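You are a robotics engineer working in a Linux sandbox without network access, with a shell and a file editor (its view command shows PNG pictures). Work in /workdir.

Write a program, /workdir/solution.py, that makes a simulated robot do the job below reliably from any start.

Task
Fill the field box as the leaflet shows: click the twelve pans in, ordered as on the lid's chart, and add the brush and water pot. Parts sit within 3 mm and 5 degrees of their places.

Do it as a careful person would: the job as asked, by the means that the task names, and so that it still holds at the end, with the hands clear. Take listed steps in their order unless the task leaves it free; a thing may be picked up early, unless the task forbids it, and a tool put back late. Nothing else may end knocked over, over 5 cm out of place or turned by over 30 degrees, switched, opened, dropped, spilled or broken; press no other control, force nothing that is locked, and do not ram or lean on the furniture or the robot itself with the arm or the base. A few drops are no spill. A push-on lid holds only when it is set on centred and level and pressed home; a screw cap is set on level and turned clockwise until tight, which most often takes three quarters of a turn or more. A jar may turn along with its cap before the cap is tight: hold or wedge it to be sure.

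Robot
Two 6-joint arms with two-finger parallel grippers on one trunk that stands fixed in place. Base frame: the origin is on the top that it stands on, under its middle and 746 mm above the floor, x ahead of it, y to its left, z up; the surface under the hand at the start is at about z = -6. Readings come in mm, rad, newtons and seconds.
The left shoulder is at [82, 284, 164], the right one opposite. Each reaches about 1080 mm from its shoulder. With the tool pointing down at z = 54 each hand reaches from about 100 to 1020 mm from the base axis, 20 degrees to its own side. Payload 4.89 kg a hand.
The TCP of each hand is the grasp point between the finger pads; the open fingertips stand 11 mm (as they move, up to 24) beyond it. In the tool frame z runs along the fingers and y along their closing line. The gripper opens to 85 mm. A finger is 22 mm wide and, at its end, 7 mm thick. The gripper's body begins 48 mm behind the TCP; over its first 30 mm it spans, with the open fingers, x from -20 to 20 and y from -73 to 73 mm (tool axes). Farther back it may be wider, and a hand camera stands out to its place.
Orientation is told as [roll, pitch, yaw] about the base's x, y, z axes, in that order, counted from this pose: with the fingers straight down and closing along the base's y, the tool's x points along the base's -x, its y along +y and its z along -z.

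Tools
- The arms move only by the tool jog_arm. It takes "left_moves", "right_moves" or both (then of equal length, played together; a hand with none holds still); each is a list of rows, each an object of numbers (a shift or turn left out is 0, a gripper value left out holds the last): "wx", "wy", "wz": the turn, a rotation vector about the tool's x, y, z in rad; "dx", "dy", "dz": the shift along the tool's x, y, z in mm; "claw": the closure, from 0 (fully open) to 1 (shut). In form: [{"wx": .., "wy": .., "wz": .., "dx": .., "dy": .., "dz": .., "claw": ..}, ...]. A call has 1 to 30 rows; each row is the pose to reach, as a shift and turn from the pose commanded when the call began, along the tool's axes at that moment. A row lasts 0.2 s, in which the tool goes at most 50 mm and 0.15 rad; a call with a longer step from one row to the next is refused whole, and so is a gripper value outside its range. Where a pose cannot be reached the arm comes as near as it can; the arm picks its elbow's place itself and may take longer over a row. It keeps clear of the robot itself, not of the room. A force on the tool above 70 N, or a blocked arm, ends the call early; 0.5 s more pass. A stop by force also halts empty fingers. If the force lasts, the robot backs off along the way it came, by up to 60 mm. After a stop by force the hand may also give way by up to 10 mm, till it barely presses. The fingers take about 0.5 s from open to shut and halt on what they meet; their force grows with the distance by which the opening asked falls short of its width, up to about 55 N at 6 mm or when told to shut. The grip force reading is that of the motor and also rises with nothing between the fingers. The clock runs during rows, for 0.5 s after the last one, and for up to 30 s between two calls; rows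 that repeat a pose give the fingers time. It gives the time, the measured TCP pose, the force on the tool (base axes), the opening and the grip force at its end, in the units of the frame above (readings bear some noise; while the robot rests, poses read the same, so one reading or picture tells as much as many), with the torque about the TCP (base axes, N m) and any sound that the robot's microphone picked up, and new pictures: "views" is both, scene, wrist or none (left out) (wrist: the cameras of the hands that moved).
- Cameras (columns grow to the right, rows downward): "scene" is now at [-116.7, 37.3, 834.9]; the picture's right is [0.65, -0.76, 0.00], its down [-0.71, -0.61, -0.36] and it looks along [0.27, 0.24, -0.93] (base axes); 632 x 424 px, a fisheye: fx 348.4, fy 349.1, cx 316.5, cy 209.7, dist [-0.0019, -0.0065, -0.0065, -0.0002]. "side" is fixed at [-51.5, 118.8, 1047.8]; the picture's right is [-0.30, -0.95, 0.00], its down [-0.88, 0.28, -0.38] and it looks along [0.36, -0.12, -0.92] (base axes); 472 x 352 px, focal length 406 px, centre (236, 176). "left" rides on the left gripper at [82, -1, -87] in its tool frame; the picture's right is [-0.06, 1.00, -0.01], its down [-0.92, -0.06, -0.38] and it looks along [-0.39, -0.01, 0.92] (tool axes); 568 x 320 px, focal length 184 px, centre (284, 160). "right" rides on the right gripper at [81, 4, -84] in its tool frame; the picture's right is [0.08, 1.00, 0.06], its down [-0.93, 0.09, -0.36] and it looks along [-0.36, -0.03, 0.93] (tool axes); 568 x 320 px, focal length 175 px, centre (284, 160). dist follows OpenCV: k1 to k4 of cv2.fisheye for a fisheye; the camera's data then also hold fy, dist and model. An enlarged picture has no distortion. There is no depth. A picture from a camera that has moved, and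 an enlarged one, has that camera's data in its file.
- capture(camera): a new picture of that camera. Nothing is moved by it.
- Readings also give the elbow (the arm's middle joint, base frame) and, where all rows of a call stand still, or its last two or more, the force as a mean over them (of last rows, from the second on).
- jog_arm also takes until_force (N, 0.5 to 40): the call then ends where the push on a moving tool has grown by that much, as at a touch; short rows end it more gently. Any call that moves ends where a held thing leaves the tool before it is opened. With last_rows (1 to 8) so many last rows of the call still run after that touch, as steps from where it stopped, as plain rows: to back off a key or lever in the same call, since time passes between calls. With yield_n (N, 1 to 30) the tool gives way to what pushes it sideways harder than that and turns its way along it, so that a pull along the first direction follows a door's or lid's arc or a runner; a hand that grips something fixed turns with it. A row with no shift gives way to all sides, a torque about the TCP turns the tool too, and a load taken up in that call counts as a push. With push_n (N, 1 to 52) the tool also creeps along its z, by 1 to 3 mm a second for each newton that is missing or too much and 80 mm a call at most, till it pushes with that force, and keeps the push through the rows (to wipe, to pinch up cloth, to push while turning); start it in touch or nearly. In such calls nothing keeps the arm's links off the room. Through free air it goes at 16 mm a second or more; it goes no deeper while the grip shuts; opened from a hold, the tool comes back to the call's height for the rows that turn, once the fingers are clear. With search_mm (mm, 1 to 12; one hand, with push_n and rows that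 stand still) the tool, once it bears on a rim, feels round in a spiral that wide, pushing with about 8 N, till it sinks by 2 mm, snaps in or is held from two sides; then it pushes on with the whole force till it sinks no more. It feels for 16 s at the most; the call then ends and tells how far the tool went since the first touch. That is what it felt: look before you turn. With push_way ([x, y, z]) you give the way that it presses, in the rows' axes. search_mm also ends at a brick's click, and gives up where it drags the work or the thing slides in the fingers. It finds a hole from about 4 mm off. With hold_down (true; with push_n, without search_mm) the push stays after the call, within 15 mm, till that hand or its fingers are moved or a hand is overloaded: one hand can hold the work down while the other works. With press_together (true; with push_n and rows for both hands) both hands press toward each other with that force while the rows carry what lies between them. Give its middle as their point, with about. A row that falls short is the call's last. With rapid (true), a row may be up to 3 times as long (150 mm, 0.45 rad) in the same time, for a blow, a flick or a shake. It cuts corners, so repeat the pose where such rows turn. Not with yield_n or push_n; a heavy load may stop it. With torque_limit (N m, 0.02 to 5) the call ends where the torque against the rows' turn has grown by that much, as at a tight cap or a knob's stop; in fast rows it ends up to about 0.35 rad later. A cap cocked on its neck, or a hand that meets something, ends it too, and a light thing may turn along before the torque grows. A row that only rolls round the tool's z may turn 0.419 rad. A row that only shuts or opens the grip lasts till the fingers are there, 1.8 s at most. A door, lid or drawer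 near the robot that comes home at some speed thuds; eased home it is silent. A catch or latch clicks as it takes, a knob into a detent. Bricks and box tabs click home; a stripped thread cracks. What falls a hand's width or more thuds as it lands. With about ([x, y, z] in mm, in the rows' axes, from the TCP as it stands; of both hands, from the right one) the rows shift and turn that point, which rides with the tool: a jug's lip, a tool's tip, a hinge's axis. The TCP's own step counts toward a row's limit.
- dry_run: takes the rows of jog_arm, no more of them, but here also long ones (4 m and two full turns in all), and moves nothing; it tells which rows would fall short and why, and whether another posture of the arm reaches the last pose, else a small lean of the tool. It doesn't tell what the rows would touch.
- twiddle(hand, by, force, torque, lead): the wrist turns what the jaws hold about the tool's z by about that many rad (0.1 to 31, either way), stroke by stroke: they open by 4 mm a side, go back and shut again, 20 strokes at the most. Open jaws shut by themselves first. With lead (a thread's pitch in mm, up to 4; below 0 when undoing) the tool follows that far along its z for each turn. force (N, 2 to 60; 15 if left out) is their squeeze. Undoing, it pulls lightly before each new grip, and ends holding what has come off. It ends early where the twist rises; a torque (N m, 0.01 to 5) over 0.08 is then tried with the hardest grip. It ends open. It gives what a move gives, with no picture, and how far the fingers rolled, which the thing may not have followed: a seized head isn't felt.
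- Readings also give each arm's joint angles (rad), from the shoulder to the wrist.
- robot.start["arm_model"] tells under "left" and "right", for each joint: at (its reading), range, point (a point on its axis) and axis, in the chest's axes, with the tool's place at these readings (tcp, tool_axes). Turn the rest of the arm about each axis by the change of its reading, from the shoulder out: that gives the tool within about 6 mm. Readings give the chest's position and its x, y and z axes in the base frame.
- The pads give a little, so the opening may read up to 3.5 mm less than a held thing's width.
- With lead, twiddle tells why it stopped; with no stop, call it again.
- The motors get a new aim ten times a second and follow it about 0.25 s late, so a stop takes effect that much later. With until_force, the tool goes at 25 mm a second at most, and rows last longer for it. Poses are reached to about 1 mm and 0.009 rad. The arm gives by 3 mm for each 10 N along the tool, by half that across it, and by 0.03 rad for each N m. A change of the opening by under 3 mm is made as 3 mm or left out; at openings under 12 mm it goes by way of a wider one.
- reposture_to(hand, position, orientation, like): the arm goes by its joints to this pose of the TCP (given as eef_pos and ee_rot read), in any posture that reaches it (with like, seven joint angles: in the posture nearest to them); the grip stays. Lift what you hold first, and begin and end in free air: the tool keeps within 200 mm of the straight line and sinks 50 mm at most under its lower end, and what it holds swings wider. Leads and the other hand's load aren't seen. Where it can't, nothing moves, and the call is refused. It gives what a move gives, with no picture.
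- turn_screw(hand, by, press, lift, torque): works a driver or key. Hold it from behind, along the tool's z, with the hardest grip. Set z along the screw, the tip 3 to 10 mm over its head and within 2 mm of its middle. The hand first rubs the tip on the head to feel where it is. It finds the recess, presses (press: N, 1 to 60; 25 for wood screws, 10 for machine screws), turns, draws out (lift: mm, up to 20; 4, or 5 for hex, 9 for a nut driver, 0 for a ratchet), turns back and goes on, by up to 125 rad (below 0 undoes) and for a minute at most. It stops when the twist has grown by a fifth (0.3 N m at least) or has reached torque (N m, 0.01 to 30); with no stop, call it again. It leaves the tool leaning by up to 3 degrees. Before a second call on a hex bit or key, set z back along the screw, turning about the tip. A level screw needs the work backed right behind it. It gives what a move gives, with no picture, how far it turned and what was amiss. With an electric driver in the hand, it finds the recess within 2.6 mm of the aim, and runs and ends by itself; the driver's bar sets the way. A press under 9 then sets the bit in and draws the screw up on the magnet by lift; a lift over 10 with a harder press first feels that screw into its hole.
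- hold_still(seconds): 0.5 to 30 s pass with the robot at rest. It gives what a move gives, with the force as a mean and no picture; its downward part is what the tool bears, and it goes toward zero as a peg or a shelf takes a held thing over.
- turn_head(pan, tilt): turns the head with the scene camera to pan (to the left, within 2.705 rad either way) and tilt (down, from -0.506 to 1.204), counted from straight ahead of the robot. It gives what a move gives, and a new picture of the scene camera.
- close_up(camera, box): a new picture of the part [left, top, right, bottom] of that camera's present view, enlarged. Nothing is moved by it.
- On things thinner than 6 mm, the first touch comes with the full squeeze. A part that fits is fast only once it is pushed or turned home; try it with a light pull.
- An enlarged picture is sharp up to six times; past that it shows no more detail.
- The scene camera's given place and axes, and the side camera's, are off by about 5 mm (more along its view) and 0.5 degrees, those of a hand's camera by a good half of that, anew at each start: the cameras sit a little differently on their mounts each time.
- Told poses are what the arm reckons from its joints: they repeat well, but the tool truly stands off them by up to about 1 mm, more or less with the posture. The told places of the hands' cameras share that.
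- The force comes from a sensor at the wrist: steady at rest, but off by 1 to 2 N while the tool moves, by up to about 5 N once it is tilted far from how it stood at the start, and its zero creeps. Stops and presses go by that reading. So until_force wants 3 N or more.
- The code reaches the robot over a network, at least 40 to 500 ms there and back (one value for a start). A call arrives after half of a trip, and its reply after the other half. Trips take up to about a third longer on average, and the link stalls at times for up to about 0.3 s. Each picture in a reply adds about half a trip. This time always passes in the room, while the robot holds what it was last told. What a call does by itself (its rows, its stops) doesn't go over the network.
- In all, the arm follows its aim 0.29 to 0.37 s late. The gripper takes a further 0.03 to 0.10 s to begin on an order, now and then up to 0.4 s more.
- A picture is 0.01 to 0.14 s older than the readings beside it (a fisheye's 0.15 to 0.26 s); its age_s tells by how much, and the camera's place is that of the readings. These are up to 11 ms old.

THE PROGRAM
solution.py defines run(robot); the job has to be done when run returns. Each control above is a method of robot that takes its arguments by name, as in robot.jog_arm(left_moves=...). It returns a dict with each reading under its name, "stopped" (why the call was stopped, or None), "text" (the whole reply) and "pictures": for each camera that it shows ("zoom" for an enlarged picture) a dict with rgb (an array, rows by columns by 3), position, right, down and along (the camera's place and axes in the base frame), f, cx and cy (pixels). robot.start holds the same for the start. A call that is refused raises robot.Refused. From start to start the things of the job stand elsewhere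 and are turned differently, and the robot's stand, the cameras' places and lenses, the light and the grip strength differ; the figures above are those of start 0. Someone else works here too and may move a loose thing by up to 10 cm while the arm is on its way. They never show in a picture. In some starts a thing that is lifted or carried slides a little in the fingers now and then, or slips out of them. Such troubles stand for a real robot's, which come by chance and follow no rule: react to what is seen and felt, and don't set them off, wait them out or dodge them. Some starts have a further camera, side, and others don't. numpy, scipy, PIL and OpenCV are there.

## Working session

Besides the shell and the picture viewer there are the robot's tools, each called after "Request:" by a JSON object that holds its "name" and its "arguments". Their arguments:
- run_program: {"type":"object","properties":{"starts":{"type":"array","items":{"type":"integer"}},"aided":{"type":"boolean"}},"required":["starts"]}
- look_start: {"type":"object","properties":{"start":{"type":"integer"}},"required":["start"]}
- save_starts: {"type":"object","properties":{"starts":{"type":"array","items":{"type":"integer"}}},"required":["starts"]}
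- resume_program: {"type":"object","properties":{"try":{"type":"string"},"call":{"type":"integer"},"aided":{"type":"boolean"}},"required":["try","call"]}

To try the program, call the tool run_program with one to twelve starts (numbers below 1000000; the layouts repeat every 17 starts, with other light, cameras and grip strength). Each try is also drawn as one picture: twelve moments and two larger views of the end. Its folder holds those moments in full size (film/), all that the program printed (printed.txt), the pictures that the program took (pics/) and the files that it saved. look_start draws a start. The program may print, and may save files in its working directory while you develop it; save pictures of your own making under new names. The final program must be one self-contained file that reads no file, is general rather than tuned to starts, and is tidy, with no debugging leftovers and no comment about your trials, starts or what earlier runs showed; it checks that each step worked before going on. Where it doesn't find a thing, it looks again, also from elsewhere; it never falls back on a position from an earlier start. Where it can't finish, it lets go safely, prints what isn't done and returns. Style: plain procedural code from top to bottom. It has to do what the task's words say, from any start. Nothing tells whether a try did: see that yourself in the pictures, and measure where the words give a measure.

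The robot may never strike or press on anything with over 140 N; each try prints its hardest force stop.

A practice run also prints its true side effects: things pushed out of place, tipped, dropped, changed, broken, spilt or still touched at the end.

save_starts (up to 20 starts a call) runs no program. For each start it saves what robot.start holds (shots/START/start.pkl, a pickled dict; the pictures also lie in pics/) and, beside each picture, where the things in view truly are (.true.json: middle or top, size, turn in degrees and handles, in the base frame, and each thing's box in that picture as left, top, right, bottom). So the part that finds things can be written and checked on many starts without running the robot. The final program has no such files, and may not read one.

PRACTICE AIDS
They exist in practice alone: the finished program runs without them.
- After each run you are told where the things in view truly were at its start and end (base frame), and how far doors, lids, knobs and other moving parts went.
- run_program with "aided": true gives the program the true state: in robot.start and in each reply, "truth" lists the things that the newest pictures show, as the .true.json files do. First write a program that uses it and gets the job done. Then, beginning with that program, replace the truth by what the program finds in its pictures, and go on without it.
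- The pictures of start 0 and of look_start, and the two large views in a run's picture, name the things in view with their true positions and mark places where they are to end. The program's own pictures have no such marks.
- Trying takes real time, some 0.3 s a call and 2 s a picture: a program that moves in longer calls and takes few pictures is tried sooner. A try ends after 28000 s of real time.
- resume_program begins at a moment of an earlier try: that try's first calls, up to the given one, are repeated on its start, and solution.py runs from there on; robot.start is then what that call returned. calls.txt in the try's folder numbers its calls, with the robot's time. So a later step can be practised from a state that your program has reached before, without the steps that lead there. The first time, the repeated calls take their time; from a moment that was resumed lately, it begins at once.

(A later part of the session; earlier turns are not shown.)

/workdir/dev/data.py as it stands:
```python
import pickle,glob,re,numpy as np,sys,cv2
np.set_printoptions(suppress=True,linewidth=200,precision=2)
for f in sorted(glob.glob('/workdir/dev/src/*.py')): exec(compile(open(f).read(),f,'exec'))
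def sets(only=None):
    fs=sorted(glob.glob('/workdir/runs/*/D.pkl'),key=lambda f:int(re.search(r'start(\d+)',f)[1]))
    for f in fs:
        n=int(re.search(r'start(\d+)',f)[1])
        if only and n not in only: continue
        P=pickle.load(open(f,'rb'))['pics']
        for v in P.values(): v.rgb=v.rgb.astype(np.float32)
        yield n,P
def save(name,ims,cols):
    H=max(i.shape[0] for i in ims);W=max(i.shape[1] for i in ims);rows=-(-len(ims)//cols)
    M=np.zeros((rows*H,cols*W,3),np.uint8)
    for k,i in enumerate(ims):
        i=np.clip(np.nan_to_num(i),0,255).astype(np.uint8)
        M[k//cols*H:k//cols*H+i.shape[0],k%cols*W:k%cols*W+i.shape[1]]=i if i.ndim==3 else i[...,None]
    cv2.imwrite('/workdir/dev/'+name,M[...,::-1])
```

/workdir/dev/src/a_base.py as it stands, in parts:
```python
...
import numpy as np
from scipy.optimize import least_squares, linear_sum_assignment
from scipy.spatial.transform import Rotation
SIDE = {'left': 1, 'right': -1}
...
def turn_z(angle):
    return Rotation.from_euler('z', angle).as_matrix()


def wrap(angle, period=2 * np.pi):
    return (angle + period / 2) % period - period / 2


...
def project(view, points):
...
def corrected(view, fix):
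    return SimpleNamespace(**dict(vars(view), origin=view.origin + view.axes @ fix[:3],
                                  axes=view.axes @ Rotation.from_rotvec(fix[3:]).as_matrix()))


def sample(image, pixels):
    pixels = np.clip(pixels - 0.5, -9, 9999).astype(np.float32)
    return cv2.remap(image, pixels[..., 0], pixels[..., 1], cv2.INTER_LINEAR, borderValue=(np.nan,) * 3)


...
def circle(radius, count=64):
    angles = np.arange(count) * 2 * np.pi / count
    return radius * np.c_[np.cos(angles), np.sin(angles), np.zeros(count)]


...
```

View /workdir/dev/a.png

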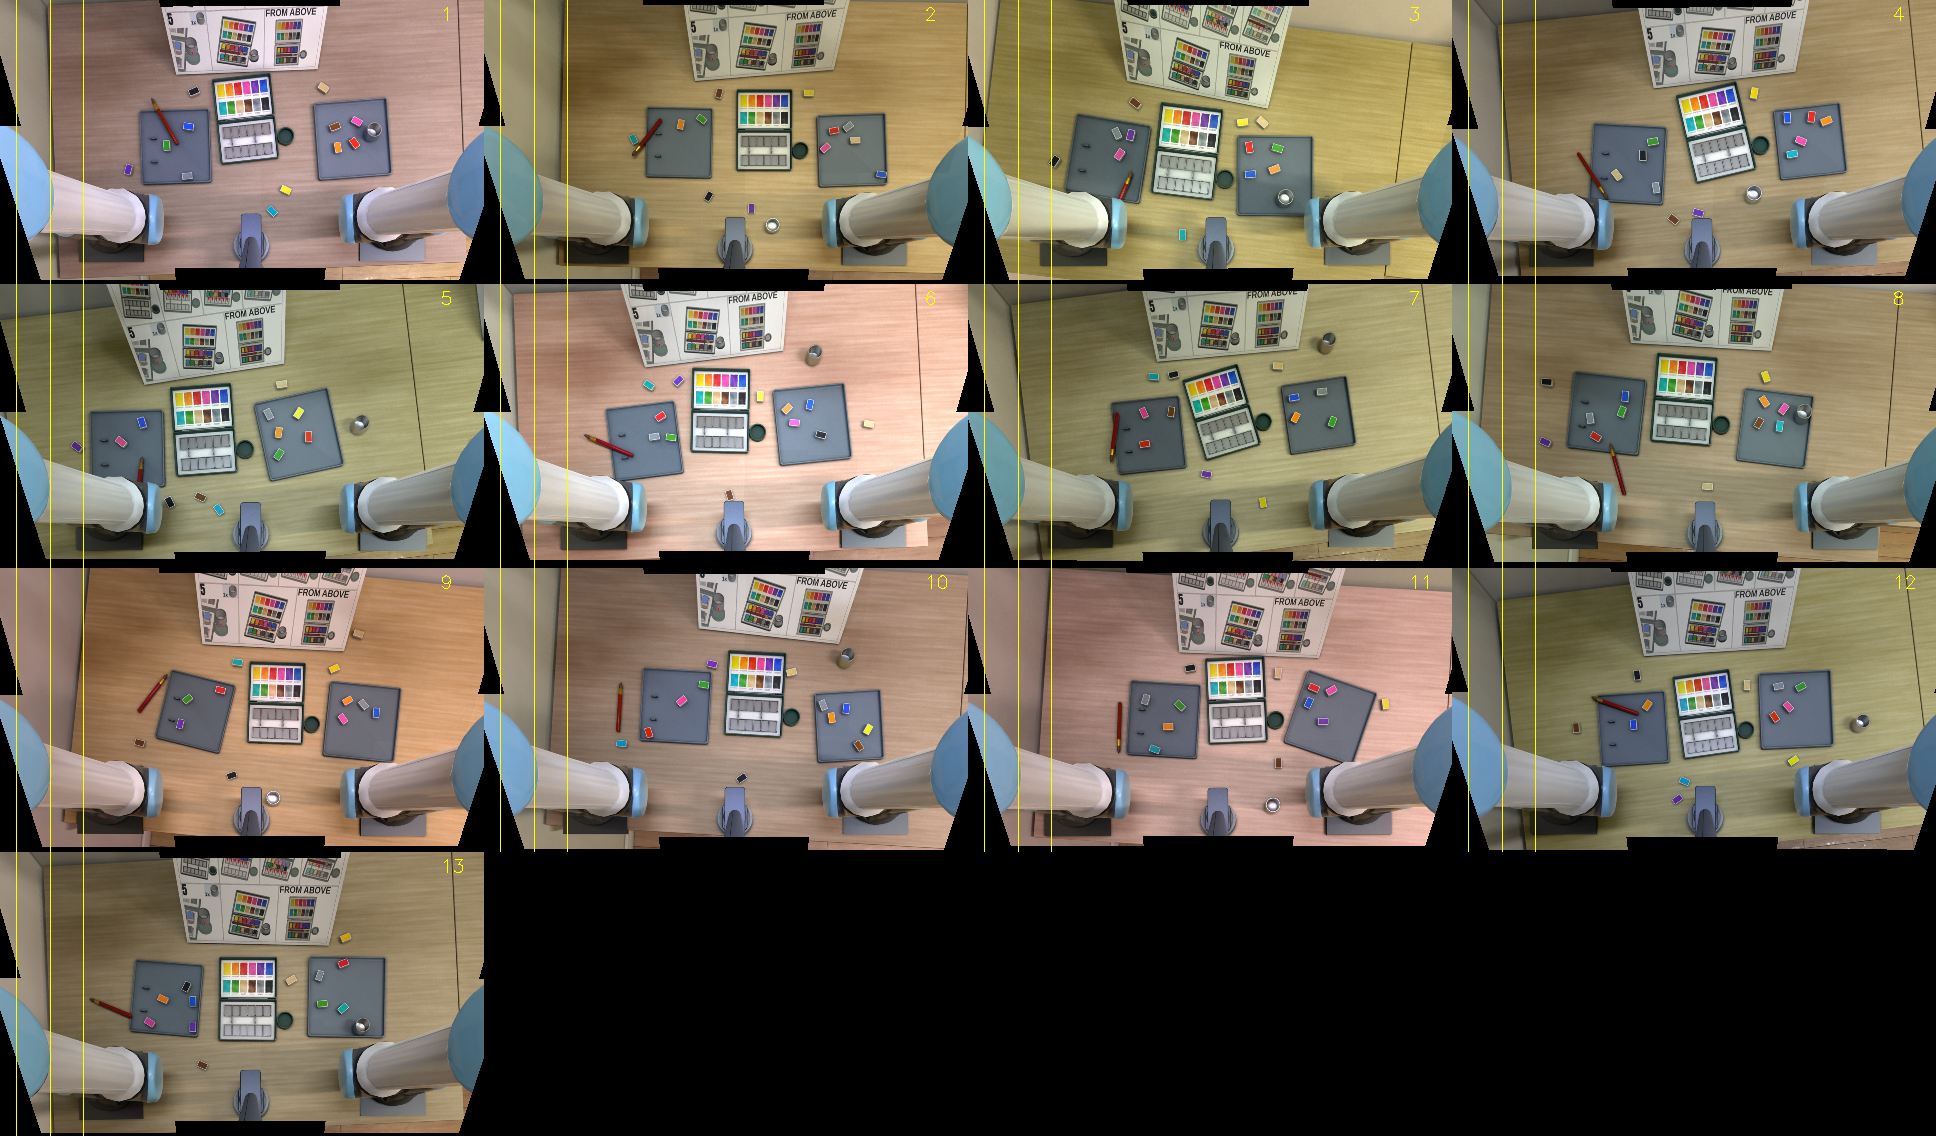

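```bash
cd /workdir/dev; cat > src/b_plan.py <<'E'


def plan_of(views, centre, half, grain):
    """The views as one picture from straight above, true to scale at the centre's height."""
    corner = centre - np.r_[half, 0]
    x, y = np.meshgrid(np.arange(0, 2 * half[0], grain), np.arange(0, 2 * half[1], grain))
    points = corner + np.stack([x, y, 0 * x], -1)
    rgb = np.zeros(points.shape, np.float32)
    inset = np.ones(x.shape)
    for view in views:
        pixels = project(view, points)
        margin = np.minimum(pixels, view.rgb.shape[1::-1] - pixels).min(-1)
        blur = 0.35 * grain * view.f / np.linalg.norm(centre - view.origin)
        better = margin > inset
        rgb[better] = sample(cv2.GaussianBlur(view.rgb, (0, 0), blur), pixels)[better]
        inset[better] = margin[better]
    seen = inset > 1
    rgb[~seen] = np.median(rgb[seen], 0) if seen.any() else 0
    return SimpleNamespace(rgb=rgb, points=points, seen=seen, grain=grain)


def scan(plan, image, angles, score):
    """Scores every place of the plan at every angle; gives the best score and its angle for each place.

    score gets mean(x, y, length, width), the image's mean over that rectangle of the turned frame.
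    """
    size = int(np.hypot(*image.shape)) + 2
    best, best_angle = np.full(image.shape, -np.inf, np.float32), np.zeros(image.shape)
    for angle in angles:
        turn = turn_z(angle)[:2, :2]
        shift = np.array(image.shape[::-1]) / 2 - turn @ [size / 2, size / 2]
        turned = cv2.warpAffine(image, np.c_[turn, shift], (size, size), borderMode=cv2.BORDER_REPLICATE,
                                flags=cv2.INTER_LINEAR | cv2.WARP_INVERSE_MAP)
        blurred = {}

        def mean(x, y, length, width):
            kernel = tuple(int(side / plan.grain / 2) * 2 + 1 for side in (length, width))
            if kernel not in blurred:
                blurred[kernel] = cv2.blur(turned, kernel)
            return cv2.warpAffine(blurred[kernel], np.c_[turn, shift - turn @ [x, y] / plan.grain],
                                  image.shape[::-1], borderMode=cv2.BORDER_REPLICATE)

        value = score(mean)
        best_angle[value > best] = angle
        best = np.maximum(best, value)
    return np.where(plan.seen, best, -np.inf), best_angle


def peaks(plan, scores, angles, least, apart, most):
    scores, found = scores.copy(), []
    while len(found) < most and scores.max() > least:
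        row, column = np.unravel_index(scores.argmax(), scores.shape)
        found.append((plan.points[row, column].copy(), angles[row, column], scores[row, column]))
        cv2.circle(scores, (int(column), int(row)), int(apart / plan.grain), least, -1)
    return found


def whiteness(rgb):
    return np.log(rgb.min(-1) + 25)


def redness(rgb):
    return np.log((rgb[..., 0] + 8) / (rgb[..., 1] + 8))


def spot_box(views, centre, half, angles, scales):
    """The box is a pale plate and a pale chart, each in a dark frame, with a dark ring at one end."""
    plan = plan_of(views, centre, half, 2.0)
    image = np.log(plan.rgb.max(-1) + 25)
    found = []
    for s in scales:
        def score(mean):
            steps = [mean(0, s * inner, 140, 2) - mean(0, s * outer, 140, 2)
                     for inner, outer in ((-53, -61), (53, 61), (182, 190))]
            steps += [mean(s * side * 79, s * y, 2, 90) - mean(s * side * 86, s * y, 2, 90)
                      for side in (1, -1) for y in (0, 128)]
            steps.append(mean(0, 0, 120, 14) - mean(s * 117, 0, 30, 30))
            return np.minimum(steps, 0.8).mean(0)
        found += [(*peak, s) for peak in peaks(plan, *scan(plan, image, angles, score), 0.0, 50, 1)]
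    return max(found, key=lambda peak: peak[2], default=None)


def spot_leaflet(plan):
    image = np.log(plan.rgb[..., 2] + 25) - 0.7 * np.log(plan.rgb[..., 0] + 25)

    def score(mean):
        steps = [mean(5, y, 6, 80) - mean(-8, y, 8, 80) for y in (-165, -82, 0, 82, 165)]
        steps += [mean(20, side * 200, 36, 14) - mean(20, side * 226, 36, 14) for side in (1, -1)]
        steps += [mean(90, y, 140, 130) - mean(-8, 0, 8, 400) for y in (-140, 0, 140)]
        return np.minimum(steps, 0.25).mean(0)
    return peaks(plan, *scan(plan, image, np.radians(np.arange(-30, 31, 1.5)), score), 0.0, 100, 2)


def spot_pans(plan, s):
    def score(mean):
        steps = [mean(side * 8.95 * s, 0, 1, 21) - mean(side * 6.2 * s, 0, 1, 21) for side in (1, -1)]
        steps += [mean(0, side * 14.45 * s, 11, 1) - mean(0, side * 11.7 * s, 11, 1) for side in (1, -1)]
        return np.min(steps, 0)
    return peaks(plan, *scan(plan, whiteness(plan.rgb), np.radians(np.arange(0, 180, 6)), score), 0.04, 14, 80)


def spot_brush(plan, s):
    def score(mean):
        return np.min([mean(x * s, 0, 20, 5) - np.maximum(mean(x * s, 9, 20, 2), mean(x * s, -9, 20, 2))
                       for x in (-45, -15, 15, 45)], 0)
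    return peaks(plan, *scan(plan, redness(plan.rgb), np.radians(np.arange(0, 180, 3)), score), 0.0, 60, 2)


def spot_pots(plan, s):
    image = cv2.GaussianBlur(np.log(plan.rgb + 25), (0, 0), 0.7)
    slope = cv2.Sobel(image, -1, 1, 0) + 1j * cv2.Sobel(image, -1, 0, 1)
    edge = (slope ** 2).sum(-1) / ((abs(slope) ** 2).sum(-1) + 0.05)
    span = np.arange(-int(24 / plan.grain), int(24 / plan.grain) + 1) * plan.grain
    offset = span + 1j * span[:, None]
    scores = []
    for radius in (18.5, 21):
        ring = np.exp(-((abs(offset) - radius * s) / 0.7) ** 2)
        kernel = ring / ring.sum() * np.exp(2j * np.angle(offset))
        scores.append(cv2.filter2D(edge.real.copy(), -1, kernel.real.copy())
                      + cv2.filter2D(edge.imag.copy(), -1, kernel.imag.copy()))
    return peaks(plan, np.mean(scores, 0), 0 * scores[0], 0.3, 35, 6)
E
cat > t.py <<'E'
from data import *
import time
for n,P in sets():
    V=[v for k,v in P.items() if k[0]=='s']; T=V[-1].truth; t=T['field box']; s=t['size'][0]/227.5; z=t['foot_top_z'][0]
    yaw=np.radians(t['yaw']); b=np.array(t['centre'])+turn_z(yaw)@[-25*s,0,-5]
    t0=time.time(); r=spot_box(V,np.array([330,0,0.]),(330,450),np.radians(np.arange(-180,180,4)),(.95,1,1.05)); t1=time.time()
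    print(n,'box',r[0]-b,round(np.degrees(r[1]-yaw)),round(r[2],2),r[3],round(s,3),round(t1-t0,1),end=' ')
    pl=plan_of(V,np.array([350,0,z]),(370,700),2.); L=T['field box leaflet']; ly=np.radians(L['yaw']+90)
    print('leaf',[(np.round(turn_z(ly).T@(p-L['centre']))[:2],round(np.degrees(a-ly)),round(float(c),2)) for p,a,c in spot_leaflet(pl)],end=' ')
    pl=plan_of(V,np.array([300,0,z+10]),(320,620),2.)
    if 'travel brush' in T:
        L=T['travel brush']; ly=np.radians(L['yaw'])
        print('brush',[(np.round(turn_z(ly).T@(p-L['centre']))[:2],round(np.degrees(wrap(a-ly,np.pi))),round(float(c),2)) for p,a,c in spot_brush(pl,s)])
    L=T['field box leaflet']; ly=np.radians(L['yaw']+90)
    def out(p):
        q=turn_z(yaw).T@(p-b)/s; l=turn_z(ly).T@(p-L['centre'])
        return not(abs(q[0])<90 and -63<q[1]<190) and np.hypot(q[0]-117,q[1])>30 and not(l[0]>-96 and abs(l[1])<210+(l[0]+96)*.2)
    t0=time.time(); pl=plan_of(V,np.array([300,0,z+13]),(320,620),1.); r=[q for q in spot_pans(pl,s) if out(q[0])]; t1=time.time()
    C=np.array([t['centre'] for k,t in T.items() if 'paint pan' in k])
    d=[np.linalg.norm((C-q[0])[:,:2],axis=1).min() for q in r]
    print('   pans',sum(x<15 for x in d),np.array([q[2] for q,x in zip(r,d) if x<15][-3:]),'err',round(max(x for x in d if x<15)),'false',np.array([q[2] for q,x in zip(r,d) if x>=15]),round(t1-t0,1),end=' ')
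    pl=plan_of(V,np.array([300,0,z+37]),(320,620),1.)
    print('pot',[(round(np.linalg.norm((p-T['steel water pot']['centre'])[:2])),round(float(c),2)) for p,a,c in spot_pots(pl,s) if out(p)][:3])
E
python t.py
```

```text
1 box [11.57 -0.48 -2.  ] 0 0.8 1 0.985 3.3 leaf [(array([-561.,  479.]), -8, 0.23), (array([-77.,  -2.]), 1, 0.22)] brush [(array([-10.,  -6.]), 1, 1.09), (array([  32., -260.]), 64, 0.1)]
   pans 9 [0.79 0.28 0.21] err 15 false [0.91 0.88 0.51 0.26 0.25 0.22 0.2  0.2  0.2  0.19 0.19 0.19 0.19 0.18 0.18 0.18 0.18 0.17 0.17 0.17 0.17 0.17] 1.7 pot [(16, 0.87), (111, 0.5)]
2 box [-3.   -0.74  0.  ] -2 0.69 0.95 0.949 3.0 leaf [(array([-97., -15.]), 0, 0.25), (array([-543.,  595.]), -10, 0.22)] brush [(array([-29.,   4.]), -4, 0.91), (array([-410.,  120.]), 23, 0.13)]
   pans 12 [0.51 0.17 0.14] err 10 false [0.24 0.21 0.2  0.19 0.18 0.18 0.18 0.18 0.18 0.17 0.17 0.17 0.17 0.17 0.17 0.17 0.16 0.16 0.16 0.15 0.15 0.15 0.15] 1.6 pot [(1, 0.95), (340, 0.54)]
3 box [ 0.83  9.15 -1.  ] 1 0.8 1.05 1.042 3.0 leaf [(array([-88.,  11.]), 0, 0.25), (array([-607.,  343.]), 5, 0.21)] brush [(array([440., -23.]), 8, 0.17), (array([30., 16.]), -1, 0.15)]
   pans 10 [0.59 0.4  0.18] err 15 false [1.05 0.25 0.23 0.21 0.19 0.19 0.19 0.18] 1.8 pot [(6, 0.93), (445, 0.51)]
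4 box [ 2.83  1.73 -5.  ] 1 0.8 1.05 1.037 3.2 leaf [(array([-89.,  -5.]), 1, 0.24), (array([-516.,  597.]), -14, 0.2)] brush [(array([-24.,  -6.]), 1, 1.16), (array([48., -4.]), 7, 0.08)]
   pans 13 [0.28 0.28 0.18] err 9 false [0.29 0.25 0.24 0.24 0.23 0.23 0.21 0.21 0.21 0.2  0.18 0.18 0.18 0.18 0.17 0.17] 1.8 pot [(1, 0.92), (231, 0.51)]
5 box [-5.2  -2.76  3.  ] 2 0.65 1.05 1.033 3.3 leaf [(array([-93.,  -7.]), 0, 0.24), (array([-485.,  432.]), -15, 0.21)] brush [(array([ 406., -161.]), 0, 0.17), (array([ 228., -126.]), -3, 0.07)]
   pans 11 [0.6  0.57 0.18] err 4 false [0.35 0.22 0.2  0.2  0.2  0.2  0.19 0.19 0.19 0.18] 2.0 pot [(5, 0.82)]
6 box [-3.86  5.29  2.  ] 0 0.73 0.95 0.989 3.0 leaf [(array([-96.,   9.]), 0, 0.22), (array([-552.,  442.]), -13, 0.21)] brush [(array([-17.,   3.]), -2, 1.28), (array([-131., -414.]), -74, 0.15)]
   pans 10 [0.59 0.48 0.39] err 9 false [0.27 0.23 0.22 0.22 0.21 0.2  0.19 0.19 0.19 0.19 0.18 0.18 0.17 0.17 0.17 0.16 0.16 0.16 0.16 0.16 0.16 0.16 0.15] 1.6 pot [(13, 0.84)]
7 box [ 8.63 -6.13 -3.  ] 2 0.64 0.95 0.963 2.9 leaf [(array([-541.,  533.]), -12, 0.22), (array([-82.,  -9.]), 0, 0.2)] brush [(array([-33.,   0.]), 2, 1.36), (array([-170.,  240.]), 14, 0.11)]
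   pans 13 [0.24 0.21 0.16] err 13 false [0.24 0.19 0.19 0.18 0.18 0.18 0.18 0.18 0.17 0.17 0.17 0.16 0.16 0.16 0.16 0.16 0.16 0.16 0.15] 1.5 pot [(7, 0.85), (235, 0.53), (494, 0.52)]
8 box [-1.23 -5.51  1.  ] -1 0.73 1 1.024 3.2 leaf [(array([-93., -11.]), 0, 0.24), (array([-646.,  421.]), 3, 0.22)] brush [(array([-28.,  -6.]), 1, 0.94), (array([32., -5.]), 1, 0.18)]
   pans 12 [0.46 0.23 0.22] err 11 false [0.25 0.21 0.21 0.21 0.2  0.2  0.2  0.2  0.19 0.19 0.19 0.18 0.18 0.17 0.17 0.17 0.17 0.17 0.17 0.16 0.16 0.16] 2.0 pot [(8, 0.84)]
9 box [-6.82 -4.39  2.  ] 0 0.8 0.95 0.936 2.8 leaf [(array([-93., -14.]), 0, 0.25), (array([ 124., -561.]), -1, 0.21)] brush [(array([-20.,  -6.]), -2, 0.79), (array([ 346., -146.]), -65, 0.11)]
   pans 12 [0.49 0.16 0.15] err 11 false [0.22 0.21 0.2  0.2  0.2  0.2  0.2  0.18 0.18 0.18 0.17 0.17 0.17 0.17 0.17 0.17 0.16 0.15] 1.8 pot [(8, 0.94), (522, 0.55), (334, 0.53)]
10 box [-4.28 -1.36 -3.  ] 1 0.69 1 0.976 3.1 leaf [(array([-94.,  -6.]), 1, 0.23), (array([-682.,  502.]), 6, 0.22)] brush [(array([-25.,  -5.]), 1, 0.84), (array([-117., -753.]), -80, 0.1)]
   pans 13 [0.27 0.21 0.19] err 13 false [0.24 0.24 0.23 0.23 0.22 0.21 0.2  0.2  0.2  0.19 0.19 0.19 0.19 0.18 0.18 0.17 0.17 0.17 0.17] 1.6 pot [(7, 0.83), (165, 0.51)]
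11 box [-11.12   2.85   4.  ] 0 0.78 1 1.007 3.3 leaf [(array([-595.,  540.]), 3, 0.17), (array([-386.,  146.]), 10, 0.16)] brush [(array([-10.,   1.]), -1, 0.93), (array([-297.,  361.]), -16, 0.14)]
   pans 12 [0.51 0.23 0.21] err 13 false [0.26 0.26 0.26 0.26 0.25 0.24 0.22 0.21 0.21 0.21 0.2  0.19 0.19 0.19 0.19 0.18] 1.8 pot [(7, 0.95), (423, 0.5)]
12 box [-4.67 -5.72  4.  ] -2 0.76 0.95 0.958 3.3 leaf [(array([-92., -12.]), 0, 0.24), (array([-540.,  524.]), -9, 0.23)] brush [(array([-25.,  -2.]), -2, 1.22), (array([-185., -316.]), -83, 0.14)]
   pans 12 [0.62 0.22 0.18] err 11 false [0.22 0.21 0.21 0.21 0.2  0.2  0.2  0.19 0.19 0.17 0.17 0.17 0.17 0.16 0.16 0.16 0.16 0.16 0.16] 1.8 pot [(8, 0.84), (211, 0.52), (247, 0.52)]
13 box [ 2.58  5.72 -4.  ] -1 0.63 0.95 0.971 3.2 leaf [(array([-378.,  159.]), -1, 0.23), (array([-90.,   8.]), 2, 0.23)] brush [(array([-19.,   8.]), 1, 1.07), (array([-93.,   2.]), 7, 0.19)]
   pans 11 [0.71 0.59 0.2 ] err 8 false [0.26 0.2  0.2  0.2  0.2  0.2  0.2  0.19 0.18 0.18 0.18 0.18 0.17] 2.1 pot [(7, 0.84), (189, 0.57)]
```

```bash
cd /workdir/dev; cat > t.py <<'E'
from data import *
ims=[]
for n,P in sets([1,6,11,13]):
    V=[v for k,v in P.items() if k[0]=='s']; T=V[-1].truth; L=T['field box leaflet']; print(L['size'])
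    pl=plan_of(V,np.array([L['centre'][0]-80,L['centre'][1],L['foot_top_z'][0]]),(90,290),.7)
    ims.append(pl.rgb.transpose(1,0,2)[::-1,::-1])
save('a.png',ims,2)
E
python t.py
```

```text
[420.0, 193.0, 265.0]
[420.0, 193.0, 265.0]
[420.0, 193.0, 265.0]
[420.0, 193.0, 265.0]
```

View /workdir/dev/a.png

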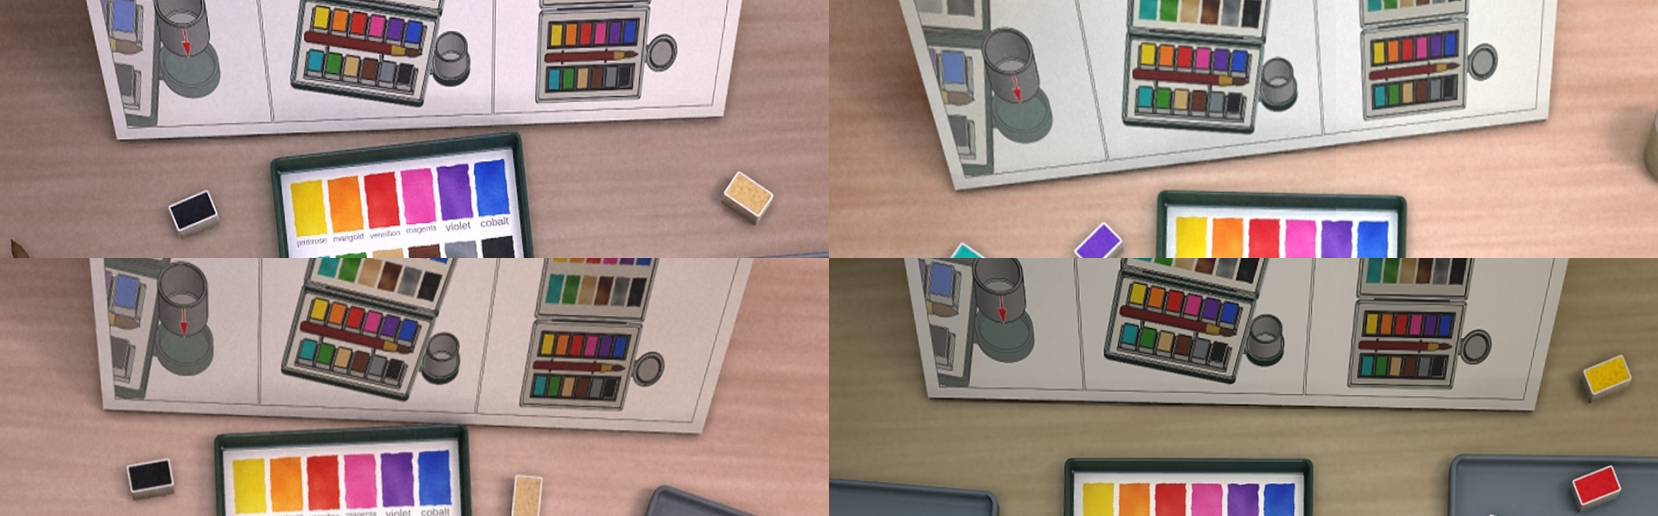

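```bash
cd /workdir/dev; python - <<'E'
s=open('src/b_plan.py').read()
a=s.index('def spot_leaflet'); b=s.index('def spot_pans')
s=s[:a]+'''def spot_leaflet(views, table):
    """The leaflet's foot is a pale margin between its dark edge and its printed border."""
    plan = plan_of(views, np.array([500, 0, table]), (220, 500), 1.5)

    def margin(mean, y, width):
        pale = mean(5, y, 1, width)
        return np.minimum(pale - mean(-0.5, y, 1, width), 0.3) + 4 * np.minimum(pale - mean(9.5, y, 1, width), 0.06)

    def score(mean):
        along = sum(margin(mean, y, 70) for y in range(-175, 176, 70))
        return (along - sum(abs(margin(mean, y, 36)) for y in (-232, 232))) / 6
    angles = np.radians(np.arange(-30, 30, 0.5))
    return peaks(plan, *scan(plan, whiteness(plan.rgb), angles, score), 0.1, 30, 2)


def spot_table_edge(views, table, side):
    plan = plan_of(views, np.array([520, side * 630, table]), (200, 170), 2.0)

    def score(mean):
        return np.min([abs(mean(x, 4, 90, 2) - mean(x, -4, 90, 2)) for x in (-135, -45, 45, 135)], 0)
    plan.seen &= abs(plan.points[..., 0] - 520) < 2
    return peaks(plan, *scan(plan, np.log(plan.rgb[..., 0] + 25), np.radians(np.arange(-20, 20)), score), 0.03, 20, 2)


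'''+s[b:]
open('src/b_plan.py','w').write(s)
E
cat > t.py <<'E'
from data import *
import time
for n,P in sets():
    V=[v for k,v in P.items() if k[0]=='s']; T=V[-1].truth; z=T['field box']['foot_top_z'][0]
    L=T['field box leaflet']; ly=np.radians(L['yaw']+90); t0=time.time()
    print(n,'leaf',[(np.round(turn_z(ly).T@(p-L['centre']))[:2],round(np.degrees(a-ly)),round(float(c),2)) for p,a,c in spot_leaflet(V,z)],round(time.time()-t0,1),end=' ')
    for sd in(1,-1): print([(int(p[1]),round(np.degrees(a)),round(float(c),2)) for p,a,c in spot_table_edge(V,z,sd)],end='')
    print()
E
python t.py
```

```text
1 leaf [(array([-80.,  -8.]), 0, 0.5), (array([-81.,  22.]), 0, 0.46)] 2.7 [(598, 3, 0.53), (730, 16, 0.08)][(-634, 2, 0.65)]
2 leaf [(array([-100.,  -14.]), 0, 0.51), (array([-99.,  88.]), -1, 0.43)] 2.6 [(514, -1, 0.44), (728, 16, 0.06)][(-690, -1, 0.33)]
3 leaf [(array([-90.,  15.]), 0, 0.5), (array([-91.,  47.]), 0, 0.46)] 2.6 [(688, -6, 0.23), (730, 16, 0.05)][(-566, -6, 0.09), (-726, -16, 0.03)]
4 leaf [(array([-91.,   1.]), 1, 0.51), (array([-92.,  36.]), 0, 0.43)] 2.8 [(598, 6, 0.33), (714, 16, 0.13)][(-636, 6, 0.39)]
5 leaf [(array([-97.,  -2.]), 0, 0.54), (array([-97.,  48.]), -1, 0.47)] 3.2 [][(-488, 7, 0.5), (-710, -15, 0.05)]
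6 leaf [(array([-99.,   8.]), 0, 0.52), (array([-99.,  38.]), 0, 0.45)] 3.1 [(654, 2, 0.49), (712, 18, 0.04)][(-550, 3, 0.52)]
7 leaf [(array([-86.,  -1.]), 0, 0.54), (array([-87.,  30.]), 0, 0.47)] 2.8 [(600, 7, 0.43), (714, 16, 0.19)][(-642, 7, 0.44)]
8 leaf [(array([-95.,  -8.]), 0, 0.53), (array([-95.,  31.]), 0, 0.46)] 2.9 [(656, -4, 0.41), (726, 16, 0.1)][(-570, -5, 0.41), (-720, -17, 0.03)]
9 leaf [(array([-97.,  -8.]), 0, 0.52), (array([-97.,  51.]), 0, 0.46)] 2.7 [(504, -6, 0.48), (724, 16, 0.05)][]
10 leaf [(array([-97.,  -2.]), 1, 0.5), (array([-98.,  31.]), 0, 0.47)] 2.9 [(532, -3, 0.39), (732, 16, 0.06)][(-688, -3, 0.34)]
11 leaf [(array([-106.,    4.]), 1, 0.44), (array([-127.,  -21.]), 5, 0.38)] 2.8 [(514, -4, 0.63), (722, 16, 0.05)][(-694, -3, 0.27)]
12 leaf [(array([-96.,  28.]), 0, 0.49), (array([-96., -10.]), 0, 0.47)] 2.6 [(600, 7, 0.21), (742, 16, 0.09)][(-640, 7, 0.45)]
13 leaf [(array([-94.,   9.]), 2, 0.52), (array([-93., -31.]), 2, 0.47)] 2.6 [(622, 2, 0.39), (730, 16, 0.21)][(-610, 3, 0.51)]
```

```bash
cd /workdir/dev; python - <<'E'
s=open('src/b_plan.py').read()
s=s.replace('''    rgb[~seen] = np.median(rgb[seen], 0) if seen.any() else 0
    return SimpleNamespace(rgb=rgb,''','''    nearest = distance_transform_edt(~seen, return_distances=False, return_indices=True)
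    return SimpleNamespace(rgb=rgb[tuple(nearest)],''')
s=s.replace('''        return (along - sum(abs(margin(mean, y, 36)) for y in (-232, 232))) / 6
''','''        ends = sum(margin(mean, side * 195, 24) - abs(margin(mean, side * 224, 24)) for side in (1, -1))
        return (along + ends) / 8
''')
open('src/b_plan.py','w').write(s)
s=open('src/a_base.py').read()
s=s.replace('from scipy.optimize import least_squares, linear_sum_assignment','from scipy.ndimage import distance_transform_edt\nfrom scipy.optimize import linear_sum_assignment')
open('src/a_base.py','w').write(s)
E
cat > src/c_fit.py <<'E'


def rectangle(half_x, half_y, count, corner):
    """Points along a rectangle's sides, and the outward direction at each."""
    along, one = np.linspace(-1, 1, count), np.ones(count)
    points = [np.c_[along * (half_x - corner), one * half_y, 0 * one],
              np.c_[one * half_x, along * (half_y - corner), 0 * one]]
    normals = np.repeat([[0, 1, 0], [1, 0, 0], [0, -1, 0], [-1, 0, 0]], count, axis=0)
    return np.vstack(points + [-side for side in points]), normals


def first_steps(colours, level, least):
    """Where the level first rises clearly along each row of colours."""
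    complete = np.isfinite(colours).all((1, 2))
    colours = np.nan_to_num(colours)
    rows = np.arange(len(colours))
    rise = level(colours[:, 14:-6]) - level(colours[:, 6:-14])
    clear = rise > np.maximum(least, 0.5 * rise.max(1, keepdims=True))
    first = clear.argmax(1) + 10
    near = first[:, None] + np.arange(-4, 11)
    change = colours[rows, first + 5] - colours[rows, first - 4]
    slope = (np.gradient(colours, axis=1)[rows[:, None], near] * change[:, None]).sum(-1)
    weights = np.maximum(slope, 0) ** 3 + 1e-9
    return (weights * near).sum(1) / weights.sum(1), complete & clear.any(1)


def fit_outline(views, image_of, outline, level, least, guess, slack, reaches):
    """Fits a flat outline to the edges in the views; slack tells how far each value may be off its guess.

    Gives the values and, for each view, which points of the outline lie on an edge.
    """
    points, normals = outline
    values, slack = np.array(guess, float), np.array(slack, float)
    for reach in reaches:
        edges = []
        for view in views:
            at = image_of(values, view, points)
            across = (image_of(values, view, points + np.cross([0, 0, 1], normals)) - at) @ [[0, 1], [-1, 0]]
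            across /= ((image_of(values, view, points + normals) - at) * across).sum(1, keepdims=True) + 1e-9
            step = np.clip(np.median(np.linalg.norm(across, axis=1)) / 4, 0.1, 0.25)
            offsets = np.arange(-reach - 10 * step, reach + 10.5 * step, step)
            lines = image_of(values, view, points[:, None] + offsets[:, None] * normals[:, None])
            index, found = first_steps(sample(cv2.GaussianBlur(view.rgb, (0, 0), 0.7), lines), level, least)
            edges.append((image_of(values, view, points + (offsets[0] + step * index)[:, None] * normals), across, found))
        found = np.concatenate([edge[2] for edge in edges])

        def misses(values):
            return np.concatenate([((image_of(values, view, points) - pixels) * across).sum(1)
                                   for view, (pixels, across, _) in zip(views, edges)])

        for tolerance in np.geomspace(reach, 1.5 * step, 7):
            miss = misses(values)
            slopes = np.array([misses(values + nudge) - miss for nudge in np.diag(slack) * 1e-4]) * 1e4
            weights = 10 * found / (1 + (miss / tolerance) ** 2) ** 2
            pull = slopes @ (weights * miss) + (values - guess) / (slack + 1e-12)
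            values -= slack * np.linalg.solve((slopes * weights) @ slopes.T + np.eye(len(slack)), pull)
    return values, (found & (abs(misses(values)) < 3 * step)).reshape(len(views), -1)


def in_box(box, points):
    """Base coordinates of points given in the box's own frame at its nominal size."""
    return box[:3] + box[4] * np.asarray(points, float) @ turn_z(box[3]).T


def placed(pose, points):
    return pose[:3] + np.asarray(points, float) @ Rotation.from_euler('xyz', pose[3:6]).as_matrix().T


def fit_box(views, guess, slack):
    """Fits the steel plate. The values are x, y, z, yaw and size, then a correction of the camera."""
    points, normals = rectangle(83, 57.85, 40, 4)
    eye = (views[0].origin - guess[:3]) @ turn_z(guess[3]) / guess[4]
    open_to_view = ((eye - points) * normals).sum(1) < 0.03 * eye[2]
    points, normals = points[open_to_view], normals[open_to_view]
    values, hits = fit_outline(views, lambda v, view, p: project(corrected(view, v[5:]), in_box(v, p)),
                               (points, normals), lambda rgb: -whiteness(rgb), 0.3,
                               np.r_[guess, np.zeros(6)], slack, (6, 3, 1.5))
    return values, (hits @ abs(normals[:, :2])).min(0)


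def fit_pan(view, guess, slack, s):
    """Fits the edge of the paint; gives the pose of the pan's top and the share of the edge that was found."""
    pose, hits = fit_outline([view], lambda v, view, p: project(view, placed(v, p)), rectangle(8.4 * s, 13.9 * s, 16, 2),
                             whiteness, 0.12, guess, slack, (4, 2, 1))
    return pose, hits.mean()


def fit_brush(views, guess, slack, s):
    """Fits the red handle; the pose is that of its middle, with x toward the bristles."""
    def image_of(pose, view, points):
        axis = placed(pose, [1, 0, 0]) - pose[:3]
        side = np.cross(view.origin - pose[:3], axis)
        side /= np.linalg.norm(side)
        return project(view, pose[:3] + s * points @ [axis, side, np.cross(axis, side)])

    x = np.linspace(-46, 52, 20)
    radius = np.interp(x, *HANDLE_RADII)
    end = np.linspace(-1, 1, 6)
    points = np.vstack([np.c_[x, radius, 0 * x], np.c_[x, -radius, 0 * x],
                        [[-HANDLE_HALF, y, 0] for y in end], [[HANDLE_HALF, y, radius[-1]] for y in end]])
    normals = np.repeat([[0, 1, 0], [0, -1, 0], [-1, 0, 0], [1, 0, 0]], [20, 20, 6, 6], axis=0)
    return fit_outline(views, image_of, (points, normals), lambda rgb: -redness(rgb), 0.15, guess, slack, (10, 4, 2))
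HANDLE_RADII=([-46,52],[5,5.5]); HANDLE_HALF=55.75
E
cat > t.py <<'E'
from data import *
import time
ims=[];CAL={}
for n,P in sets():
    T=P['chart'].truth; t=T['field box']; z=t['foot_top_z'][0]; s0=t['size'][0]/227.5
    for h in SIDE:
        t0=time.time()
        p,a,c,s=spot_box([P[h+'box0']],np.r_[t['centre'][:2],0],(240,240),np.radians(np.arange(-130,-50,2)),(.95,1,1.05))
        v,k1=fit_box([P[h+'box0']],np.r_[p,a,s],[9,9,0,.1,.05]+[0]*6)
        v,k=fit_box([P[h+f'box{i}'] for i in(1,2,3)],v[:5],[9,9,9,.1,.05,4,4,4,.01,.01,.01])
        print(n,h[0],round(c,2),k1,k,v[:3],np.round(v[3:5],4).tolist(),round(s0,3),z,v[5:8],v[8:]*1000,round(time.time()-t0,1))
        dz=z+4.5*v[4]-v[2]; v[2]+=dz; v[5:8]+=P[h+'box1'].axes.T@[0,0,dz]; CAL[n,h]=v
pickle.dump(CAL,open('cal.pkl','wb'))
E
python t.py
```

```text
1 l 0.78 [80 80] [17 73] [314.21   9.57   2.47] [-1.4703, 0.9826] 0.985 -3.0 [-1.02 -0.03  0.61] [3.16 1.31 1.23] 0.9
1 r 0.8 [80 80] [15 75] [314.33   9.26   2.97] [-1.4607, 0.9844] 0.985 -3.0 [ 1.34 -1.77  0.02] [ 1.98 -4.96 -2.96] 1.0
2 l 0.79 [80 80] [79 80] [299.42 -85.64   1.66] [-1.5692, 0.9448] 0.949 -4.0 [-0.59 -0.55  0.02] [ 5.68 -6.42  5.23] 0.7
2 r 0.8 [80 80] [72 64] [298.57 -85.31   4.95] [-1.5716, 0.9472] 0.949 -4.0 [ 1.87 -0.93  0.98] [1.66 3.73 6.29] 0.7
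3 l 0.75 [80 80] [80 80] [223.43  91.96  -1.53] [-1.6869, 1.0459] 1.042 -4.0 [-0.09  2.54  0.44] [ 0.32  4.27 -8.75] 0.7
3 r 0.73 [80 80] [40 80] [223.2   92.12   5.6 ] [-1.6883, 1.0438] 1.042 -4.0 [-0.56  3.24  2.65] [4.55 0.55 0.55] 0.7
4 l 0.79 [80 80] [80 80] [282.89 -57.03   2.61] [-1.3473, 1.0316] 1.037 -1.0 [ 0.95 -0.59  0.28] [ 9.11 -2.79 -2.03] 0.7
4 r 0.8 [80 80] [80 80] [283.6  -56.54   4.81] [-1.3503, 1.0331] 1.037 -1.0 [-0.42  2.15  0.77] [ 6.03 -5.39  4.6 ] 0.8
5 l 0.76 [80 80] [63 80] [245.72 135.62  -5.06] [-1.4926, 1.0281] 1.033 -8.0 [-0.92 -4.26 -3.26] [ 0.78 -0.6   4.88] 0.8
5 r 0.74 [80 68] [30 40] [245.77 135.7   -0.18] [-1.4914, 1.0294] 1.033 -8.0 [-3.49  3.75  2.44] [ 3.22 -0.39  1.23] 0.7
6 l 0.77 [80 80] [59 80] [307.61  40.07   1.89] [-1.5944, 0.9884] 0.989 -7.0 [1.05 1.97 1.14] [-5.68  4.42 -2.53] 0.7
6 r 0.75 [80 80] [72 80] [307.16  40.11  -2.17] [-1.5978, 0.9888] 0.989 -7.0 [ 1.61  0.03 -0.5 ] [1.24 2.41 5.36] 0.7
7 l 0.77 [80 80] [80 80] [295.17 -21.51   4.62] [-1.2856, 0.9628] 0.963 -2.0 [1.65 2.   2.09] [-0.24  3.53  1.65] 0.8
7 r 0.76 [80 79] [40 40] [295.09 -21.38   2.86] [-1.2891, 0.9602] 0.963 -2.0 [-0.74  1.5   1.29] [ 1.8  -6.1   7.07] 0.8
8 l 0.72 [80 80] [28 74] [335.8   68.24   1.87] [-1.6536, 1.0209] 1.024 -6.0 [-2.08  1.08  1.26] [-2.32 -5.29  2.46] 0.7
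8 r 0.79 [80 80] [75 80] [334.63  68.38  -3.32] [-1.6531, 1.0262] 1.024 -6.0 [ 2.26 -4.89 -2.86] [-1.56 -1.67 -0.84] 0.8
9 l 0.8 [80 80] [80 80] [286.54 -68.63   1.86] [-1.5964, 0.9324] 0.936 -6.0 [2.88 1.36 1.31] [ 1.89  3.   -5.64] 0.8
9 r 0.8 [80 80] [77 80] [286.07 -69.35   0.58] [-1.5991, 0.9341] 0.936 -6.0 [1.78 4.15 2.34] [-1.25  1.65 -4.19] 0.7
10 l 0.78 [80 80] [37 40] [310.34 -55.61   3.36] [-1.6319, 0.9712] 0.976 -2.0 [2.91 1.2  1.55] [ 1.78 -2.92 -1.08] 0.6
10 r 0.69 [80 80] [72 75] [310.14 -56.21  -0.75] [-1.6292, 0.9745] 0.976 -2.0 [-3.93 -2.32 -1.19] [0.85 5.79 6.03] 0.7
11 l 0.8 [80 80] [80 80] [294.88 -58.75  -5.14] [-1.5355, 1.0038] 1.007 -9.0 [2.18 2.26 0.01] [ 9.23  1.34 -4.85] 0.7
11 r 0.8 [80 80] [40 80] [295.46 -58.5   -2.05] [-1.539, 0.9997] 1.007 -9.0 [-0.16  3.22  1.32] [ 1.44 -1.81 -2.03] 0.7
12 l 0.74 [80 80] [47 13] [252.41 -11.3   -0.91] [-1.3847, 0.9319] 0.958 -9.0 [ 3.34 -7.99 -4.56] [-25.15   3.87 -47.18] 0.6
12 r 0.8 [80 80] [72 80] [248.76 -11.88  -0.34] [-1.4376, 0.9576] 0.958 -9.0 [-1.21  1.41  0.16] [ 0.95 -3.    2.32] 0.7
13 l 0.78 [80 80] [61 80] [244.21   7.58   7.19] [-1.5974, 0.9651] 0.971 -1.0 [1.93 0.85 1.61] [-0.77 -0.54  8.15] 0.7
13 r 0.79 [80 80] [78 80] [244.28   7.1   -0.09] [-1.5907, 0.9693] 0.971 -1.0 [-1.97 -1.63 -0.89] [-0.19  1.73 -4.4 ] 0.7
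```

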